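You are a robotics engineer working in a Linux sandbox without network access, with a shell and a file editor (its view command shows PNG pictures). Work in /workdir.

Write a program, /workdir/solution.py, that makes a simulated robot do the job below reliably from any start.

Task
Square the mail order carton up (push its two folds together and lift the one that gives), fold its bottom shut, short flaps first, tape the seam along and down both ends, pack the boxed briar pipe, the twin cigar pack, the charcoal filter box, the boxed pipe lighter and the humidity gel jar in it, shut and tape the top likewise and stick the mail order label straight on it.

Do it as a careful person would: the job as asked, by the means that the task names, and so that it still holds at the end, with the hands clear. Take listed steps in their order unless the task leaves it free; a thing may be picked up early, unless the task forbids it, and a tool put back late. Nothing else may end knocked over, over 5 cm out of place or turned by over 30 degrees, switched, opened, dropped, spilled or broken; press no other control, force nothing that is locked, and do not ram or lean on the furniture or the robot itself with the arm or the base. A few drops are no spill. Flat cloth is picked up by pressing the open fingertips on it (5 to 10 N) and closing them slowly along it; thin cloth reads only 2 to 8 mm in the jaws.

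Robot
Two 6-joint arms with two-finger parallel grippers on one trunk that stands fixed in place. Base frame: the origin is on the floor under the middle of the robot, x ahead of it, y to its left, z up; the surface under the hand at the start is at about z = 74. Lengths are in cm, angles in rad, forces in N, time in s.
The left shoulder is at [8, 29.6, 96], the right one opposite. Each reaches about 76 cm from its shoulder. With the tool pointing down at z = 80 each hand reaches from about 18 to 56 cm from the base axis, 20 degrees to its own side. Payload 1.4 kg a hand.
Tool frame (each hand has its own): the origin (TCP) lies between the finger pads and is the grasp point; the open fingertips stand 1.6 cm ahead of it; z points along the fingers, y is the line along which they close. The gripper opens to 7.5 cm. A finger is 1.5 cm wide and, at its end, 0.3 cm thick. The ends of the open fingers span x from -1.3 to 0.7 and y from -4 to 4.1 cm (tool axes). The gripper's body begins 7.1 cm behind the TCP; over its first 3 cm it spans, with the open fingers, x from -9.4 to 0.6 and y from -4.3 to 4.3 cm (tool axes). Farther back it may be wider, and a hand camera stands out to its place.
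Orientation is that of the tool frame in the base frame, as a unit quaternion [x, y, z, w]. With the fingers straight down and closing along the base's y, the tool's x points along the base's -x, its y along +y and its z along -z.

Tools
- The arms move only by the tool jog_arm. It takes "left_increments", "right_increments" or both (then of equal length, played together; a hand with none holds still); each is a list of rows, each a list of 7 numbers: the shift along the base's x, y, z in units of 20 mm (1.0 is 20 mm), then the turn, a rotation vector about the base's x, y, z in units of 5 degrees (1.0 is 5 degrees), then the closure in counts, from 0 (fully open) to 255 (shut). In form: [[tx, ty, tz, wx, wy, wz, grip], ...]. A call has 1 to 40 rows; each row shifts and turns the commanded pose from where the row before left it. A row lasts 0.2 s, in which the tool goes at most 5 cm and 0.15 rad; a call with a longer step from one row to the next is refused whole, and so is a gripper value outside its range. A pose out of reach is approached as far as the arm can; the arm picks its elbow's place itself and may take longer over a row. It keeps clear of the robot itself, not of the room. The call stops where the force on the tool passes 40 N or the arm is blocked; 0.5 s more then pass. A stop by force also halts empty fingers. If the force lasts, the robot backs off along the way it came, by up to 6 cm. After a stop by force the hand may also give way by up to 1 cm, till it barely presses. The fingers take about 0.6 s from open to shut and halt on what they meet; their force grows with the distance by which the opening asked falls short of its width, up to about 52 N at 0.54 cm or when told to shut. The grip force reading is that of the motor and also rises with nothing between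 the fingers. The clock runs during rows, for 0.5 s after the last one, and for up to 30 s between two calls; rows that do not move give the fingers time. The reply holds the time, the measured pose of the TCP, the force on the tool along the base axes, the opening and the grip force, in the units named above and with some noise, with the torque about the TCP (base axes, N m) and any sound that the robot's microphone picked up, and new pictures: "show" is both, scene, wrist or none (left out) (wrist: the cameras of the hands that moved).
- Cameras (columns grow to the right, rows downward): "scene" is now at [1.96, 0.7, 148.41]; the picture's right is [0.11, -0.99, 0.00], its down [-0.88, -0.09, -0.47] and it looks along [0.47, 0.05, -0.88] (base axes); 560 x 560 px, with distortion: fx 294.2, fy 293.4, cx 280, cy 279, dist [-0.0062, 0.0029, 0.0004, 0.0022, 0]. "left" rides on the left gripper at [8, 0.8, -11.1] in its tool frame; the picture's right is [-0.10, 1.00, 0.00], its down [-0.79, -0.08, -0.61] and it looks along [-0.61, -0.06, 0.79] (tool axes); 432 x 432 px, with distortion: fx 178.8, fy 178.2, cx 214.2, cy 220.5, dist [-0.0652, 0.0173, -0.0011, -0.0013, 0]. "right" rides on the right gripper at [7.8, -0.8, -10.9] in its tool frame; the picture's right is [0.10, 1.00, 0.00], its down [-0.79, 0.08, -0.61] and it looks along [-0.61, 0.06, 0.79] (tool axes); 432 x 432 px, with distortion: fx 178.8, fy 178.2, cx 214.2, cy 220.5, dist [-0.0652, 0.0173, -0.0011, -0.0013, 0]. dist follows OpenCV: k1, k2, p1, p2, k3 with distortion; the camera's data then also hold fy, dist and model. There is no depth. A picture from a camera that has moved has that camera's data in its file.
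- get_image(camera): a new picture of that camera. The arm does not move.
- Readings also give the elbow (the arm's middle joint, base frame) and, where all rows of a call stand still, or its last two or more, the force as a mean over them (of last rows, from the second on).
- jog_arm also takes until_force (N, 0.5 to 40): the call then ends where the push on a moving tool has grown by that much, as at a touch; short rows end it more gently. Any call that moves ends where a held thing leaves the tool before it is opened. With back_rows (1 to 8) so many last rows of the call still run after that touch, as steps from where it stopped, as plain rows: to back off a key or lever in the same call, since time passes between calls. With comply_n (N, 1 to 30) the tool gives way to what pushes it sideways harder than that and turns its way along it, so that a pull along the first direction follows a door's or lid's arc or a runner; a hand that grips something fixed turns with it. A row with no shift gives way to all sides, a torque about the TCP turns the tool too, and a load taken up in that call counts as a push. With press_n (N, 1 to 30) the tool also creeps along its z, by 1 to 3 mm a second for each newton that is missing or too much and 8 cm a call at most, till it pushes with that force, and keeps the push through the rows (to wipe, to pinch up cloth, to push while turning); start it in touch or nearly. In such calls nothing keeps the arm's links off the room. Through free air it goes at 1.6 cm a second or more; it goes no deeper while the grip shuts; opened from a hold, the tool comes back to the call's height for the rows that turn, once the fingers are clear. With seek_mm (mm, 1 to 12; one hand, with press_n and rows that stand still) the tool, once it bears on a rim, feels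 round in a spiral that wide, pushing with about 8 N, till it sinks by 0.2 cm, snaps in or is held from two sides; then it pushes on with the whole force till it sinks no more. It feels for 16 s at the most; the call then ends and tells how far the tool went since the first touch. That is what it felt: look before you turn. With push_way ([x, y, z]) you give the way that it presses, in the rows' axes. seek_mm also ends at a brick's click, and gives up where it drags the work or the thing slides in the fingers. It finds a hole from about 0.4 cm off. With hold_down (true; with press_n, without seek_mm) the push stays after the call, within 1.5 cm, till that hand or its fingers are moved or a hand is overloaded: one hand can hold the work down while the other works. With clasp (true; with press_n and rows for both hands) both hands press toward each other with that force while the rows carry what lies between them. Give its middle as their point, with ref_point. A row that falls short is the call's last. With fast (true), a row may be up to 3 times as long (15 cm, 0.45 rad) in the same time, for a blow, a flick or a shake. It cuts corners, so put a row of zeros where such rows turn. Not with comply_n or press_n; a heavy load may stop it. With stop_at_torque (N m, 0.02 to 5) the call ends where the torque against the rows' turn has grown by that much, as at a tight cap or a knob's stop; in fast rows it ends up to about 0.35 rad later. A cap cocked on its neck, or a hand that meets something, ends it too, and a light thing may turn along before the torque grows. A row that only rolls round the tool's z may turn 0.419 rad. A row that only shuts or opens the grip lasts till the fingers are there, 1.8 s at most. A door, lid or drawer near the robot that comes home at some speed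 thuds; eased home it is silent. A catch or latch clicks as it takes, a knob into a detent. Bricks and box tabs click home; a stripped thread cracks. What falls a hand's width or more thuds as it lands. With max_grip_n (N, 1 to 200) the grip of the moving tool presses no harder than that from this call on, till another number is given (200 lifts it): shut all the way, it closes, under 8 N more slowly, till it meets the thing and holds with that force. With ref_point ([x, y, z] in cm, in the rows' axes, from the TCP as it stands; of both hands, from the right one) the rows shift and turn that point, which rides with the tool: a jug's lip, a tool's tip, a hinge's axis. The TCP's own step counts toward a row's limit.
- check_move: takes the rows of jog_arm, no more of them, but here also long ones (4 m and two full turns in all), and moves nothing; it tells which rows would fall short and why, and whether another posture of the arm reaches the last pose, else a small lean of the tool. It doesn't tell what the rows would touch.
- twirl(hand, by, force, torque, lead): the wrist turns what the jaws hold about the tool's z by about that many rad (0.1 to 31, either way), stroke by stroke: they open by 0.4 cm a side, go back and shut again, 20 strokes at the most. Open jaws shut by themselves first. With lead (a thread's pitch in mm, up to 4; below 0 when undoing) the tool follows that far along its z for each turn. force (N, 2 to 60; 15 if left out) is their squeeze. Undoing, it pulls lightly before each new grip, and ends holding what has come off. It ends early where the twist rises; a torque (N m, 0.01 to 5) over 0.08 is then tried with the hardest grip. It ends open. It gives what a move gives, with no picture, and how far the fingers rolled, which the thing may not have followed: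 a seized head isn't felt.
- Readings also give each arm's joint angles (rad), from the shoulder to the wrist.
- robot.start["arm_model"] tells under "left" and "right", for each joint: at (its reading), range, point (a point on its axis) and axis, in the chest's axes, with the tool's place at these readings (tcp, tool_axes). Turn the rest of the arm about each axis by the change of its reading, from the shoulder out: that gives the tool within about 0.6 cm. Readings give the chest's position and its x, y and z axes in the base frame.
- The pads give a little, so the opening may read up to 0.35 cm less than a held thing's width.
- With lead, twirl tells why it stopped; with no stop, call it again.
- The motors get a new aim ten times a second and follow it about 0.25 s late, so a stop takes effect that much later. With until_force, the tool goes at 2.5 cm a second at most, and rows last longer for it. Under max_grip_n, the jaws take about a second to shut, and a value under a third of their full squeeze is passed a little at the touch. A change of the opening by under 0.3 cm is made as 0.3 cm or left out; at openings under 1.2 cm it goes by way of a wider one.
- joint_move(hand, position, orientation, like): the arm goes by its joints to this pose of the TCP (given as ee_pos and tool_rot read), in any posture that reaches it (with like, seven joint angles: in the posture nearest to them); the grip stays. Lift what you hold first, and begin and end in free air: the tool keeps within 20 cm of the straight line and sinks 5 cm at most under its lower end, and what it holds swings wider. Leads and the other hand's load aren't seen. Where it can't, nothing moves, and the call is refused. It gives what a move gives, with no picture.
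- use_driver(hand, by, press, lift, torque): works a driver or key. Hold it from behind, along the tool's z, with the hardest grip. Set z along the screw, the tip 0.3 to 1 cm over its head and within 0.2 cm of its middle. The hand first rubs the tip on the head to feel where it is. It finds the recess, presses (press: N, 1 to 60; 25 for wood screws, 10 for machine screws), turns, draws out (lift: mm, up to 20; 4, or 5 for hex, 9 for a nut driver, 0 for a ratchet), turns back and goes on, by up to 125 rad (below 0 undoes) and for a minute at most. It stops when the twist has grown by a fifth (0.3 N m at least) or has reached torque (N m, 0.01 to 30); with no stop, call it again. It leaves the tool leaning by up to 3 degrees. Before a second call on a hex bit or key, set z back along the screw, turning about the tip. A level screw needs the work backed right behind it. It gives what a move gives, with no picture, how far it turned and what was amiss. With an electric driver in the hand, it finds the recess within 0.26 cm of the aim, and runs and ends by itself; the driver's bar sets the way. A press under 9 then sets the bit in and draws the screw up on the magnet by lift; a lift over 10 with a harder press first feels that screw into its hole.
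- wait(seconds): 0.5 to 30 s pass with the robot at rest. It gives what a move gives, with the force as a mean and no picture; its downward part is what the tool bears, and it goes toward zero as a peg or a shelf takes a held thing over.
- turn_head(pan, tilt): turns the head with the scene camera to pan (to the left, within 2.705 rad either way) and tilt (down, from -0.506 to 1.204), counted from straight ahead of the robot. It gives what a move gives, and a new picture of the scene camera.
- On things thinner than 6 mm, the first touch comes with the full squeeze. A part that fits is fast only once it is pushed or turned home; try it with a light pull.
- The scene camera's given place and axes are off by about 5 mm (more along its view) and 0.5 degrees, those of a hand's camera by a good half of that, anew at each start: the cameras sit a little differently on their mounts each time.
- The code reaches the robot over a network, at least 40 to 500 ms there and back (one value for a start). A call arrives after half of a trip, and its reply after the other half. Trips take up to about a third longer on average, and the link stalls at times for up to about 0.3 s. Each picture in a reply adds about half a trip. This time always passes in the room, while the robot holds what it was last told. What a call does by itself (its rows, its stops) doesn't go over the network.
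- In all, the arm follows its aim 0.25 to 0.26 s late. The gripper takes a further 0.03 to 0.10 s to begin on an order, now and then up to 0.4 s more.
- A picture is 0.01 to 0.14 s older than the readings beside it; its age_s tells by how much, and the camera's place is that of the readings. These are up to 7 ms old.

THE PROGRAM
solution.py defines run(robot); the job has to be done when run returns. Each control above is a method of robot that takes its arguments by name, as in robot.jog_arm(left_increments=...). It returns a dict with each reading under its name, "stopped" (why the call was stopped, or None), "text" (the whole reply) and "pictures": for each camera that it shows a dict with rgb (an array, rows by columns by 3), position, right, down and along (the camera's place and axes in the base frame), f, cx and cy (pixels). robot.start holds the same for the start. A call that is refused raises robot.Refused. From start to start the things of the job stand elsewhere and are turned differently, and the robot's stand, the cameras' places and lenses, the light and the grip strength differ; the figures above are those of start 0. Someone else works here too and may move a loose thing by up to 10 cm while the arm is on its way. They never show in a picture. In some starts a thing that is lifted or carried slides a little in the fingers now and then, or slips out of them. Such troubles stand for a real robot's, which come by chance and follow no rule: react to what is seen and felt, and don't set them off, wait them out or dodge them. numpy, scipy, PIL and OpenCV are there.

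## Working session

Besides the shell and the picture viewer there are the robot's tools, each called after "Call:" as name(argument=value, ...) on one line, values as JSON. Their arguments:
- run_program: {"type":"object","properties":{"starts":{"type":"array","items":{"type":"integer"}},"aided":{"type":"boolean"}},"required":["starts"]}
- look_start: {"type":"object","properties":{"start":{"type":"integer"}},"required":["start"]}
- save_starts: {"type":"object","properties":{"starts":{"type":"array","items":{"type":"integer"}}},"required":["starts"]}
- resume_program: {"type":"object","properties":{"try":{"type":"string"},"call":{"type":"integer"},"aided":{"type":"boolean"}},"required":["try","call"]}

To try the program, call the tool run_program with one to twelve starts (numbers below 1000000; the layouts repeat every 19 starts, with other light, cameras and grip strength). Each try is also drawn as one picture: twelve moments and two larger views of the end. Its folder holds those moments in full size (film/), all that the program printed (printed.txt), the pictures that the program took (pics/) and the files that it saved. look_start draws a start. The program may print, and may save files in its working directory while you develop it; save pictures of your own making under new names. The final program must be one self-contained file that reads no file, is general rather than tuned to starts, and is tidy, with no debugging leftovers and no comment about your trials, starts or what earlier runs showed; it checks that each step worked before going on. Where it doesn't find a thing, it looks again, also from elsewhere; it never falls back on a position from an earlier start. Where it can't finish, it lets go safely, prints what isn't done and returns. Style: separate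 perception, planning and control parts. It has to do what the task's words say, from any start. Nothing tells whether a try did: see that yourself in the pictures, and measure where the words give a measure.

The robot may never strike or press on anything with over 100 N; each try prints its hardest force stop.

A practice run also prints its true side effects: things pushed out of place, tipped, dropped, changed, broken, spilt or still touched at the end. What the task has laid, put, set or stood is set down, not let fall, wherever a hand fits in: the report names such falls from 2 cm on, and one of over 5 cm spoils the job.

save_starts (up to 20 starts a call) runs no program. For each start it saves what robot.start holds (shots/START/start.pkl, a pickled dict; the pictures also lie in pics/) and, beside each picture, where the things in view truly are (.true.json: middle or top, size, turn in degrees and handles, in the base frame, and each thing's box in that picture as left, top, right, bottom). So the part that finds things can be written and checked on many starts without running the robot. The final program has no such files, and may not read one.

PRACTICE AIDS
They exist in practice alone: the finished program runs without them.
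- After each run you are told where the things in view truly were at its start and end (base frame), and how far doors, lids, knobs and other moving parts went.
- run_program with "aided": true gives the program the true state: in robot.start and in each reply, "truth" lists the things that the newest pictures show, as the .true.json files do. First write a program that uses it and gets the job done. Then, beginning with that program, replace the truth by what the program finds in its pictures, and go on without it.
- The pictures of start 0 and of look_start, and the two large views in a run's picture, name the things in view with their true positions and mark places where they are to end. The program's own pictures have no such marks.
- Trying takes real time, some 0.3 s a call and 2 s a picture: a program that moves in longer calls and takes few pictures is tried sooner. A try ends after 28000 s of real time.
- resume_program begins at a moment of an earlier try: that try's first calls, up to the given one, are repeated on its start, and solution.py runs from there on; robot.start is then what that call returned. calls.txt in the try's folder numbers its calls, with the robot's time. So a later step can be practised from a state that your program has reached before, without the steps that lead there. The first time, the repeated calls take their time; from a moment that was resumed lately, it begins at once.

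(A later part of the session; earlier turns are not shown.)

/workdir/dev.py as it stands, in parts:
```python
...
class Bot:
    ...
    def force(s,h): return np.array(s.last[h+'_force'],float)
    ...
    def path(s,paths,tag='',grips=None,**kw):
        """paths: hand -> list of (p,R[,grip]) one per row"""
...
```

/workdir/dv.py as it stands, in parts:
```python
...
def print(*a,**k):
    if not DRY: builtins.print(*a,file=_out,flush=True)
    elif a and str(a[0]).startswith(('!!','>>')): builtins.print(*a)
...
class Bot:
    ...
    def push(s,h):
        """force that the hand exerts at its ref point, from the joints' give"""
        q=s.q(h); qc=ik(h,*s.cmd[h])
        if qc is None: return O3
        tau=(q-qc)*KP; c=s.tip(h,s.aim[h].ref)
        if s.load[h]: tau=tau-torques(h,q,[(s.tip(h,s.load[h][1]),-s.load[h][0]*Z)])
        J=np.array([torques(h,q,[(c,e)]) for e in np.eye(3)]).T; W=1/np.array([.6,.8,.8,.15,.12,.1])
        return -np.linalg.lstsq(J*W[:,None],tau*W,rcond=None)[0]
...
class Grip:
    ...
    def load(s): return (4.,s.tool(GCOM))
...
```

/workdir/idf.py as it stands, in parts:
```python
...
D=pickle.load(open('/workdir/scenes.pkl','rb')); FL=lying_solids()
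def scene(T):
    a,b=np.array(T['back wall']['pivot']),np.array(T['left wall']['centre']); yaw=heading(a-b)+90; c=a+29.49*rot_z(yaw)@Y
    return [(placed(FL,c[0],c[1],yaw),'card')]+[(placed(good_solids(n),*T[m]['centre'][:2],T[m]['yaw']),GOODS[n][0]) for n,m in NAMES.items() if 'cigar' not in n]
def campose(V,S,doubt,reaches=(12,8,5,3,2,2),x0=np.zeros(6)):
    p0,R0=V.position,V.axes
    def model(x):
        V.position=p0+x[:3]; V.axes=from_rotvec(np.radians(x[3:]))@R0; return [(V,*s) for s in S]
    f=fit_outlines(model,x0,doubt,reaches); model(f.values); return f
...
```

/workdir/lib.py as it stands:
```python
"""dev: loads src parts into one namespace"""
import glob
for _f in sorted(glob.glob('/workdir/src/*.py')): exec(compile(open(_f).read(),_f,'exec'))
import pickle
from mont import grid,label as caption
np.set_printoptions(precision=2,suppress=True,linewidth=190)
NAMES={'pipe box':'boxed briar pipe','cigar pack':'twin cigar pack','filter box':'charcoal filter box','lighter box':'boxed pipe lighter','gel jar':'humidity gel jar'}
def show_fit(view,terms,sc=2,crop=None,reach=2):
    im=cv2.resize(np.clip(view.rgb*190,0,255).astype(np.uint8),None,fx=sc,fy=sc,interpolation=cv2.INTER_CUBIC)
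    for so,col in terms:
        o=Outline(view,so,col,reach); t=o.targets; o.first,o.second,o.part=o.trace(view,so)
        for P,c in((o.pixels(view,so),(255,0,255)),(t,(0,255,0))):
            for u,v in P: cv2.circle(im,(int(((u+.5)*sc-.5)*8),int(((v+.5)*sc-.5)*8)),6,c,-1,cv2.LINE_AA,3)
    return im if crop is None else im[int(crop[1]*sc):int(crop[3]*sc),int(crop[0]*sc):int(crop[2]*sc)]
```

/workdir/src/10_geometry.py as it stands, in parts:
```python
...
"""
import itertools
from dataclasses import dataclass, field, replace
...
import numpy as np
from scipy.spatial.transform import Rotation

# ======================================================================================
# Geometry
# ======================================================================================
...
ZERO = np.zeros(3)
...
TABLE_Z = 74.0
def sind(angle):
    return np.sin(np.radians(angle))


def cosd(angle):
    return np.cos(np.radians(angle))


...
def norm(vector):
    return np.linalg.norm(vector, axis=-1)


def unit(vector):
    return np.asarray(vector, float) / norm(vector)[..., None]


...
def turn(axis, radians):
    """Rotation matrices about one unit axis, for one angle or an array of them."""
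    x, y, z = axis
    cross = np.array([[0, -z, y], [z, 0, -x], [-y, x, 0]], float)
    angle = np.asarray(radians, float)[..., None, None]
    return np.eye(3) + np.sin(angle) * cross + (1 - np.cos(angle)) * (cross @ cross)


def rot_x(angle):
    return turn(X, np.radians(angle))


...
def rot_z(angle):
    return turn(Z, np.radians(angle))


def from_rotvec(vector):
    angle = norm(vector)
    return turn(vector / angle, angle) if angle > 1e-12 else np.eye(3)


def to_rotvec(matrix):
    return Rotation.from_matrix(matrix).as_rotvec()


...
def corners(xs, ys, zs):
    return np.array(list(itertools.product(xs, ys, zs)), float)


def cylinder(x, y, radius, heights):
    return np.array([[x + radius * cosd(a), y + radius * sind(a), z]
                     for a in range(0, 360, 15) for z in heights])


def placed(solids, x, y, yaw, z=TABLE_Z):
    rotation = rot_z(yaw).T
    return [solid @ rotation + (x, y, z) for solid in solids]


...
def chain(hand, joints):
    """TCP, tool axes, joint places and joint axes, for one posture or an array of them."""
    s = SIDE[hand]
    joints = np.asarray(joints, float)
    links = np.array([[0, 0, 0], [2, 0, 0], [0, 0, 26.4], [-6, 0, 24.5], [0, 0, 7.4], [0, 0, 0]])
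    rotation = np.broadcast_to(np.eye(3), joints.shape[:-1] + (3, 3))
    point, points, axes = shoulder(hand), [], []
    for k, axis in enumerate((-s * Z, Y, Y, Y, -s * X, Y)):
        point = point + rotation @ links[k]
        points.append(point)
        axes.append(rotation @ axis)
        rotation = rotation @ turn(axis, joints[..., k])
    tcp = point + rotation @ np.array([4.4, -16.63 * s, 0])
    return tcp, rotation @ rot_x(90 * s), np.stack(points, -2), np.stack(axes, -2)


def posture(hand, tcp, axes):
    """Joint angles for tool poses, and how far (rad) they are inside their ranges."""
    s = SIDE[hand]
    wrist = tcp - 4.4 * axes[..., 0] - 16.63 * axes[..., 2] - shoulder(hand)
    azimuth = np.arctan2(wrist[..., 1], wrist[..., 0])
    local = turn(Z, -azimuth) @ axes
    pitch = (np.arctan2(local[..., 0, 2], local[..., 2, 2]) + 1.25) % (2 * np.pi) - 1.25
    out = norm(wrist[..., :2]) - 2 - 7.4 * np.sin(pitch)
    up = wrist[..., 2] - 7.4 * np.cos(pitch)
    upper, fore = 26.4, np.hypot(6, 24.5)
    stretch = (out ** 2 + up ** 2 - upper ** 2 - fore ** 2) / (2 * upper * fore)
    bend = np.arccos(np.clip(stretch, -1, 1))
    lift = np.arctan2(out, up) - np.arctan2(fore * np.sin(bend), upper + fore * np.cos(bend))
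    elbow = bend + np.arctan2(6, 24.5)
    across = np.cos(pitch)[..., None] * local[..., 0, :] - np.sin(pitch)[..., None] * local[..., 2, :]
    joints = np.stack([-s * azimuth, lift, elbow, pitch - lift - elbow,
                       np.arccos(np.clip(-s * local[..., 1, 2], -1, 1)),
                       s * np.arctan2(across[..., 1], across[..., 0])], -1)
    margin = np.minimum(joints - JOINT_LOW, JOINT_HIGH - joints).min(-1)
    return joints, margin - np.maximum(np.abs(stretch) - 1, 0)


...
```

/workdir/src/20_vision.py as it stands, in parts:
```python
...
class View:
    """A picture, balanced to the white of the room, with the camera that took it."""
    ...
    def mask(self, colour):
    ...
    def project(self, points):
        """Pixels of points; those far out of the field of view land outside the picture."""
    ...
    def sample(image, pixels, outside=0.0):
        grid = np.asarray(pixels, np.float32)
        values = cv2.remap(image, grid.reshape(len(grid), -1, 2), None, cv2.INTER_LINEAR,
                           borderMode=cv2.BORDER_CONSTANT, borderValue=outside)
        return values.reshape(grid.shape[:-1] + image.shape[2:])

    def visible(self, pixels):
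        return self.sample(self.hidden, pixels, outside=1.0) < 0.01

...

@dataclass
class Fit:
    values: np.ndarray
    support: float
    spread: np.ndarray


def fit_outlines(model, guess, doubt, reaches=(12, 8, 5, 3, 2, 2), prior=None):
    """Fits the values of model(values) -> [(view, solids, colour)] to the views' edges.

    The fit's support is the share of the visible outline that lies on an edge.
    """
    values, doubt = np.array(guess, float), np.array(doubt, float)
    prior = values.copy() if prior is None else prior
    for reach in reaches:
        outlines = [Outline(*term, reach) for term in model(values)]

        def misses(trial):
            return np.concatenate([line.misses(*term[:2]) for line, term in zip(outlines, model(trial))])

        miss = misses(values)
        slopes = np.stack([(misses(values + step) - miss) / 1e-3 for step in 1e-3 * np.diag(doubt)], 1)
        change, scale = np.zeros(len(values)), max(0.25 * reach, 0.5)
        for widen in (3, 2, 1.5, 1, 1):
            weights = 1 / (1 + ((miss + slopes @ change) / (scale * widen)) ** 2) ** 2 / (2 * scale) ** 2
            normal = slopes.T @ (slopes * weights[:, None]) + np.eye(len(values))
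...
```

```bash
cd /workdir && python3 - <<'E'
p='src/10_geometry.py'; s=open(p).read()
i=s.index("# ======================================================================================\n# Arm model")
s=s[:i]+'''@dataclass
class Block:
    """A box-shaped obstacle."""
    centre: np.ndarray
    axes: np.ndarray
    half: np.ndarray

    @classmethod
    def upright(cls, x, y, yaw, size, foot=TABLE_Z):
        return cls(np.array([x, y, foot + size[2] / 2]), rot_z(yaw), np.array(size) / 2)

    @classmethod
    def from_corners(cls, points):
        edges = points[[4, 2, 1]] - points[0]
        return cls(points.mean(0), unit(edges).T, norm(edges) / 2)

    def distance(self, points):
        beyond = np.abs((points - self.centre) @ self.axes) - self.half
        return norm(np.maximum(beyond, 0)) + np.minimum(beyond.max(-1), 0)

    def grid(self, count=2):
        return self.centre + corners(*(np.linspace(-h, h, count) for h in self.half)) @ self.axes.T


'''
open(p,'w').write(s)
E
cat > src/15_arm.py <<'E'
# ======================================================================================
# Arm model
# ======================================================================================

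LEFT, RIGHT = "left", "right"
SIDE = {LEFT: 1.0, RIGHT: -1.0}
TIP = np.array([0.0, 0.0, 1.6])
WIDE, SHUT = 7.5, 0.0
JOINT_LOW = np.array([-2.55, -1.5, 0.42, -1.52, 0.2, -2.04])
JOINT_HIGH = np.array([3.0, 2.03, 2.9, 1.52, 2.95, 2.04])
SERVO_STIFFNESS = np.array([80.0, 80.0, 80.0, 10.0, 10.0, 10.0])


@dataclass
class Aim:
    """The tool point `ref` is at `point` and pushes there with `force` and `moment`."""
    point: np.ndarray
    axes: np.ndarray
    opening: float = SHUT
    force: np.ndarray = field(default_factory=ZERO.copy)
    ref: np.ndarray = field(default_factory=TIP.copy)
    moment: np.ndarray = field(default_factory=ZERO.copy)

    @property
    def tcp(self):
        return self.point - self.axes @ self.ref

    def but(self, **changes):
        return replace(self, **changes)

    def moved(self, shift):
        return self.but(point=self.point + shift)

    def backed(self, distance):
        return self.moved(-distance * self.axes[:, 2])

    def relaxed(self):
        return self.but(force=ZERO, moment=ZERO)

    def about(self, ref):
        """The same aim, told for another tool point."""
        shift = self.axes @ np.subtract(ref, self.ref)
        return self.but(point=self.point + shift, ref=ref, moment=self.moment - np.cross(shift / 100, self.force))

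    def toward(self, other, part):
        start = self.about(other.ref)

        def blend(name):
            return getattr(start, name) * (1 - part) + getattr(other, name) * part

        axes = from_rotvec(to_rotvec(other.axes @ start.axes.T) * part) @ start.axes
        return other.but(point=blend("point"), axes=axes, force=blend("force"), moment=blend("moment"))


@functools.lru_cache(maxsize=None)
def hand_balls(side, opening):
    """Balls (x, y, z, radius) that fill the gripper and its camera, in tool axes."""
    balls = [(8.1, 0.8 * side, -12.1, 2.0)]
    balls += [(x, 0, -12.1, 0.9) for x in (0, 1.8, 3.6, 5.4)]
    balls += [(-4.4, 0, z, 3.1) for z in (-10.5, -14, -17)]
    balls += [(x, y, -8.1, 1.1) for x in (-8.5, -6.4, -4.4, -2.4, -0.3) for y in (-3.3, 3.3)]
    balls += [(x, y, -8.1, 1.1) for x in (-8.5, -0.3) for y in (-1.1, 1.1)]
    for z, heel in ((1.4, -1.0), (0.4, -2.0), (-0.8, -3.2), (-2.2, -4.5), (-3.9, -6.2), (-6.1, -9.4)):
        radius = min(0.15 + 0.135 * (1.6 - z), 1.1)
        for x in np.linspace(0.65 - radius, heel + radius, 2 + int(-heel / 4)):
            balls += [(x, s * (opening / 2 + radius), z, radius) for s in (-1, 1)]
    return np.array(balls)


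class Arm:
    """Kinematics of one arm, whose true joint angles are its readings plus offsets."""

    LINKS = np.array([[0, 0, 0], [2, 0, 0], [0, 0, 26.4], [-6, 0, 24.5], [0, 0, 7.4], [0, 0, 0]])

    def __init__(self, hand, offsets=np.zeros(6), shift=ZERO):
        self.hand, self.side, self.offsets = hand, SIDE[hand], offsets
        self.shoulder = np.array([6.0, 30.0 * self.side, 96.0]) + shift
        self.low, self.high = JOINT_LOW + offsets, JOINT_HIGH + offsets

    def chain(self, joints):
        """TCP, tool axes, joint places and joint axes, for one posture or an array of them."""
        rotation = np.broadcast_to(np.eye(3), joints.shape[:-1] + (3, 3))
        point, points, axes = self.shoulder, [], []
        for k, axis in enumerate((-self.side * Z, Y, Y, Y, -self.side * X, Y)):
            point = point + rotation @ self.LINKS[k]
            points.append(point)
            axes.append(rotation @ axis)
            rotation = rotation @ turn(axis, joints[..., k])
        tcp = point + rotation @ np.array([4.4, -16.63 * self.side, 0])
        return tcp, rotation @ rot_x(90 * self.side), np.stack(points, -2), np.stack(axes, -2)

    def posture(self, tcp, axes):
        """Joint angles for tool poses, and how far (rad) they are inside their ranges."""
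        wrist = tcp - 4.4 * axes[..., 0] - 16.63 * axes[..., 2] - self.shoulder
        azimuth = np.arctan2(wrist[..., 1], wrist[..., 0])
        local = turn(Z, -azimuth) @ axes
        pitch = (np.arctan2(local[..., 0, 2], local[..., 2, 2]) + 1.25) % (2 * np.pi) - 1.25
        out = norm(wrist[..., :2]) - 2 - 7.4 * np.sin(pitch)
        up = wrist[..., 2] - 7.4 * np.cos(pitch)
        upper, fore = 26.4, np.hypot(6, 24.5)
        stretch = (out ** 2 + up ** 2 - upper ** 2 - fore ** 2) / (2 * upper * fore)
        bend = np.arccos(np.clip(stretch, -1, 1))
        lift = np.arctan2(out, up) - np.arctan2(fore * np.sin(bend), upper + fore * np.cos(bend))
        elbow = bend + np.arctan2(6, 24.5)
        across = np.cos(pitch)[..., None] * local[..., 0, :] - np.sin(pitch)[..., None] * local[..., 2, :]
        joints = np.stack([-self.side * azimuth, lift, elbow, pitch - lift - elbow,
                           np.arccos(np.clip(-self.side * local[..., 1, 2], -1, 1)),
                           self.side * np.arctan2(across[..., 1], across[..., 0])], -1)
        return joints, self.margin(joints) - np.maximum(np.abs(stretch) - 1, 0)

    def margin(self, joints):
        return np.minimum(joints - self.low, self.high - joints).min(-1)

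    def strain(self, joints, point, force, moment=ZERO):
        """How far (rad) the joints have to be told beyond their places to give a push."""
        _, _, points, axes = self.chain(joints)
        torques = np.cross((point[..., None, :] - points) / 100, force[..., None, :]) + moment[..., None, :]
        return (torques * axes).sum(-1) / SERVO_STIFFNESS

    def reach(self, aim):
        """Joint angles for an aim; at a joint's end the tool leans, but keeps its point."""
        joints, _ = self.posture(aim.tcp, aim.axes)
        strain = self.strain(joints, aim.point, aim.force, aim.moment)
        low, high = self.low - np.minimum(strain, 0), self.high - np.maximum(strain, 0)
        if np.all((joints >= low) & (joints <= high)):
            return joints
        for _ in range(6):
            joints = np.clip(joints, low, high)
            tcp, tool, points, axes = self.chain(joints)
            point = tcp + tool @ aim.ref
            miss = np.r_[aim.point - point, 1.5 * to_rotvec(aim.axes @ tool.T)]
            slopes = np.vstack([np.cross(axes, point - points).T, 1.5 * axes.T])
            bounds = np.maximum(low - joints, -0.25), np.minimum(high - joints, 0.25)
            joints = joints + lsq_linear(slopes, miss, bounds, method="bvls").x
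        return joints

    def balls(self, joints, opening, cargo=()):
        """Centres and radii of balls that fill the arm, the hand and its cargo."""
        tcp, tool, points, axes = self.chain(joints)
        hand = np.vstack([hand_balls(self.side, round(opening, 1)), np.reshape(cargo, (-1, 4))])
        shoulder, elbow, pitch, wrist = (points[..., k, :] for k in (1, 2, 3, 4))
        links = [(wrist + self.side * k * axes[..., 4, :], 3.4) for k in (0, 3.5, 6.5)] + [(pitch, 4.2)]
        links += [(elbow + k * (pitch - elbow), 3.9) for k in (0, 0.2, 0.4, 0.6, 0.8)]
        links += [(shoulder + k * (elbow - shoulder), 4.3) for k in (0.5, 0.75)]
        centres = [np.stack([link[0] for link in links], -2), tcp[..., None, :] + hand[:, :3] @ tool.swapaxes(-1, -2)]
        return np.concatenate(centres, -2), np.r_[[link[1] for link in links], hand[:, 3]]


E
sed -i 's/^import itertools/import functools\nimport itertools/; s/^from scipy.spatial.transform import Rotation/from scipy.optimize import lsq_linear\nfrom scipy.spatial.transform import Rotation/' src/10_geometry.py
cat > /tmp/a.py <<'E'
import sys; sys.path.insert(0,'/workdir')
from idf import *
O=pickle.load(open('wr.pkl','rb')); ims=[]; res=[]
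def gun(x): return [cylinder(x[3],x[4],x[5],(.5,x[6])),corners((x[7],-3.6),(x[8],x[9]),(2.9-x[10],2.9+x[10]))]
for k in (10,11,13,14,18):
    T=D[k]['T']; V=View(D[k]['pic']); campose(V,scene(T),[.5,.5,.7,.5,.5,.5]); g=T.get('red tape gun')
    if not g: continue
    L=pickle.load(open(f'runs/056_start{k}/log.pkl','rb')); Vs=[V]
    for o in O:
        if o['k']==k and o['h']=='right' and o['sup']>.55:
            W=View(L[o['i']]['pictures']['right']); W.position,W.axes=o['p'],o['R']; W.hidden[195:]=1
            if W.visible(W.project(np.array([g['centre']])))[0]: Vs.append(W)
    so=lambda x:placed(gun(x),*x[:3])
    f=fit_outlines(lambda x:[(v,so(x),'gun') for v in Vs],[*g['centre'][:2],g['yaw'],3.2,1,5.25,5.3,-15.3,-3,-.5,1.4],[.02,.02,.3]+[1]*8,(8,5,3,2,2)); print(k,len(Vs),f.values[3:],round(f.support,2))
    if k==13: ims+=[show_fit(v,[(so(f.values),'gun')],1.1,(0,0,432,260)) for v in Vs[1:5]]
# leaflet, straightened; cigar colours
for k in (10,11,12,13,16,17):
    T=D[k]['T']; V=View(D[k]['pic']); campose(V,scene(T),[.5,.5,.7,.5,.5,.5]); t=T['leaflet']; R=rot_z(t['yaw']+90)
    s,y=np.meshgrid(np.arange(32,-4,-.125),np.arange(29,-29,-.125),indexing='ij'); P=np.stack([-9.65+s*sind(25),y,s*cosd(25)],-1)@R.T+[*t['centre'][:2],74]
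    if k in(11,13): ims+=[np.clip(V.sample(V.rgb,V.project(P))*190,0,255).astype(np.uint8),(V.sample(np.dstack([V.mask('card'),V.mask('tape'),V.mask('cream')]),V.project(P))*255).astype(np.uint8)]
for k in range(0,19,2):
    T=D[k]['T']; V=View(D[k]['pic']); campose(V,scene(T),[.5,.5,.7,.5,.5,.5]); t=T['twin cigar pack']
    st=lambda P:np.percentile(V.sample(V.hsv,np.round(V.project(P))),[25,50,75],axis=0).T.ravel()[[1,3,4,5,7]]
    G=corners(np.linspace(-6.5,6.5,30),np.linspace(-1.8,1.8,10),(2.6,))
    print(k,st(placed([G],*t['centre'][:2],t['yaw'])[0]),st(G+T['back wall']['centre']-2.6*Z),st(placed([G*[.3,1,0]+[0,6,0]],*t['centre'][:2],t['yaw'])[0])[1:])
grid(ims,4)
E
python3 /tmp/a.py
```

```text
10 5 [  3.8   0.8   5.4   5.3 -15.2  -2.7  -0.7   1.5] 0.69
11 5 [  3.6   0.9   5.5   5.2 -15.1  -2.4  -0.6   1.6] 0.7
13 5 [  3.5   0.9   5.5   5.3 -15.4  -2.7  -0.7   1.4] 0.62
14 3 [  3.6   1.    5.4   5.3 -15.3  -2.5  -0.6   1.5] 0.78
18 2 [  3.5   1.    5.4   5.5 -15.3  -2.6  -0.8   1.5] 0.83
0 [36.3  0.1  0.1  0.2  1. ] [35.1  0.4  0.4  0.4  0.9] [0.  0.  0.  0.9]
2 [34.1  0.1  0.1  0.2  1.1] [34.7  0.4  0.4  0.4  0.9] [0. 0. 0. 1.]
4 [33.   0.1  0.2  0.2  1.1] [33.4  0.4  0.4  0.4  0.8] [0. 0. 0. 1.]
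6 [34.4  0.1  0.1  0.2  1.1] [34.4  0.4  0.4  0.4  0.8] [0. 0. 0. 1.]
8 [32.8  0.1  0.1  0.2  1.1] [35.6  0.4  0.4  0.4  0.9] [0. 0. 0. 1.]
10 [30.5  0.1  0.2  0.2  1.1] [34.7  0.4  0.4  0.4  0.9] [0. 0. 0. 1.]
12 [32.6  0.1  0.1  0.2  1.1] [34.6  0.4  0.4  0.4  0.8] [0. 0. 0. 1.]
14 [32.8  0.1  0.2  0.2  1.1] [32.6  0.4  0.4  0.4  0.8] [0.  0.  0.  0.9]
16 [31.3  0.1  0.1  0.2  1.1] [34.5  0.4  0.4  0.4  0.9] [0.  0.  0.2 1. ]
18 [32.7  0.1  0.1  0.2  1.1] [34.7  0.4  0.4  0.4  0.8] [0. 0. 0. 1.]
(576, 1900, 3)
```

View /workdir/v/a.png

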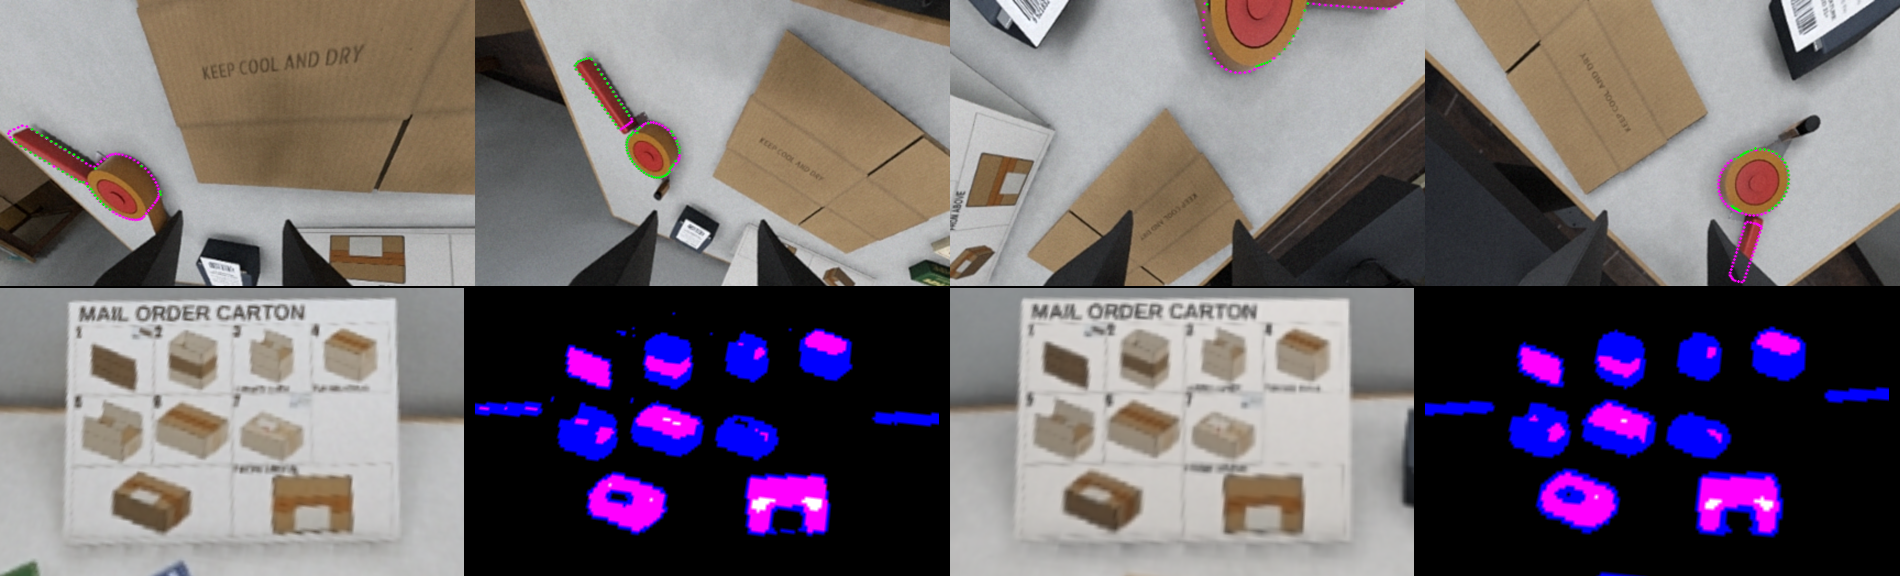

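```bash
cd /workdir && ls && ls src runs
```

```text
__pycache__
calq.pkl
cam.py
dev.py
dry.py
dv.py
fitgun.py
fitk.py
hand.py
idf.py
idf2.py
idf3.py
kin.py
kv.py
lay.py
lib.py
mont.py
ov.py
pics
pr.sh
runs
s10.py
s11.py
s12.py
s13.py
s14.py
s2.py
s3.py
s4.py
s5.py
s6.py
s7.py
s8.py
s9.py
scenes.pkl
search1.py
shots
solution.py
src
start0
t1.py
tp.py
v
wr.pkl
wr.py
runs:
002_start6
003_start9
004_start9
005_start9
006_start9
007_start9
008_start9
009_start9
010_start9
011_start9
012_start9
013_start9
014_start9
015_start9
016_start9
017_start9
018_start9
019_start9
020_start9
021_start9
022_start9
023_start9
024_start9
025_start9
026_start9
027_start9
028_start9
029_start9
030_start9
031_start9
032_start9
033_start0
034_start9
035_start9
036_start9
037_start9
038_start9
039_start9
040_start9
041_start9
042_start9
043_start9
044_start9
045_start9
046_start9
047_start9
048_start9
049_start9
050_start9
051_start9
052_start9
053_start9
054_start9
055_start0
055_start1
055_start2
055_start3
055_start4
055_start5
055_start6
055_start7
055_start8
055_start9
056_start10
056_start11
056_start12
056_start13
056_start14
056_start15
056_start16
056_start17
056_start18

src:
10_geometry.py
15_arm.py
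20_vision.py
25_things.py
```

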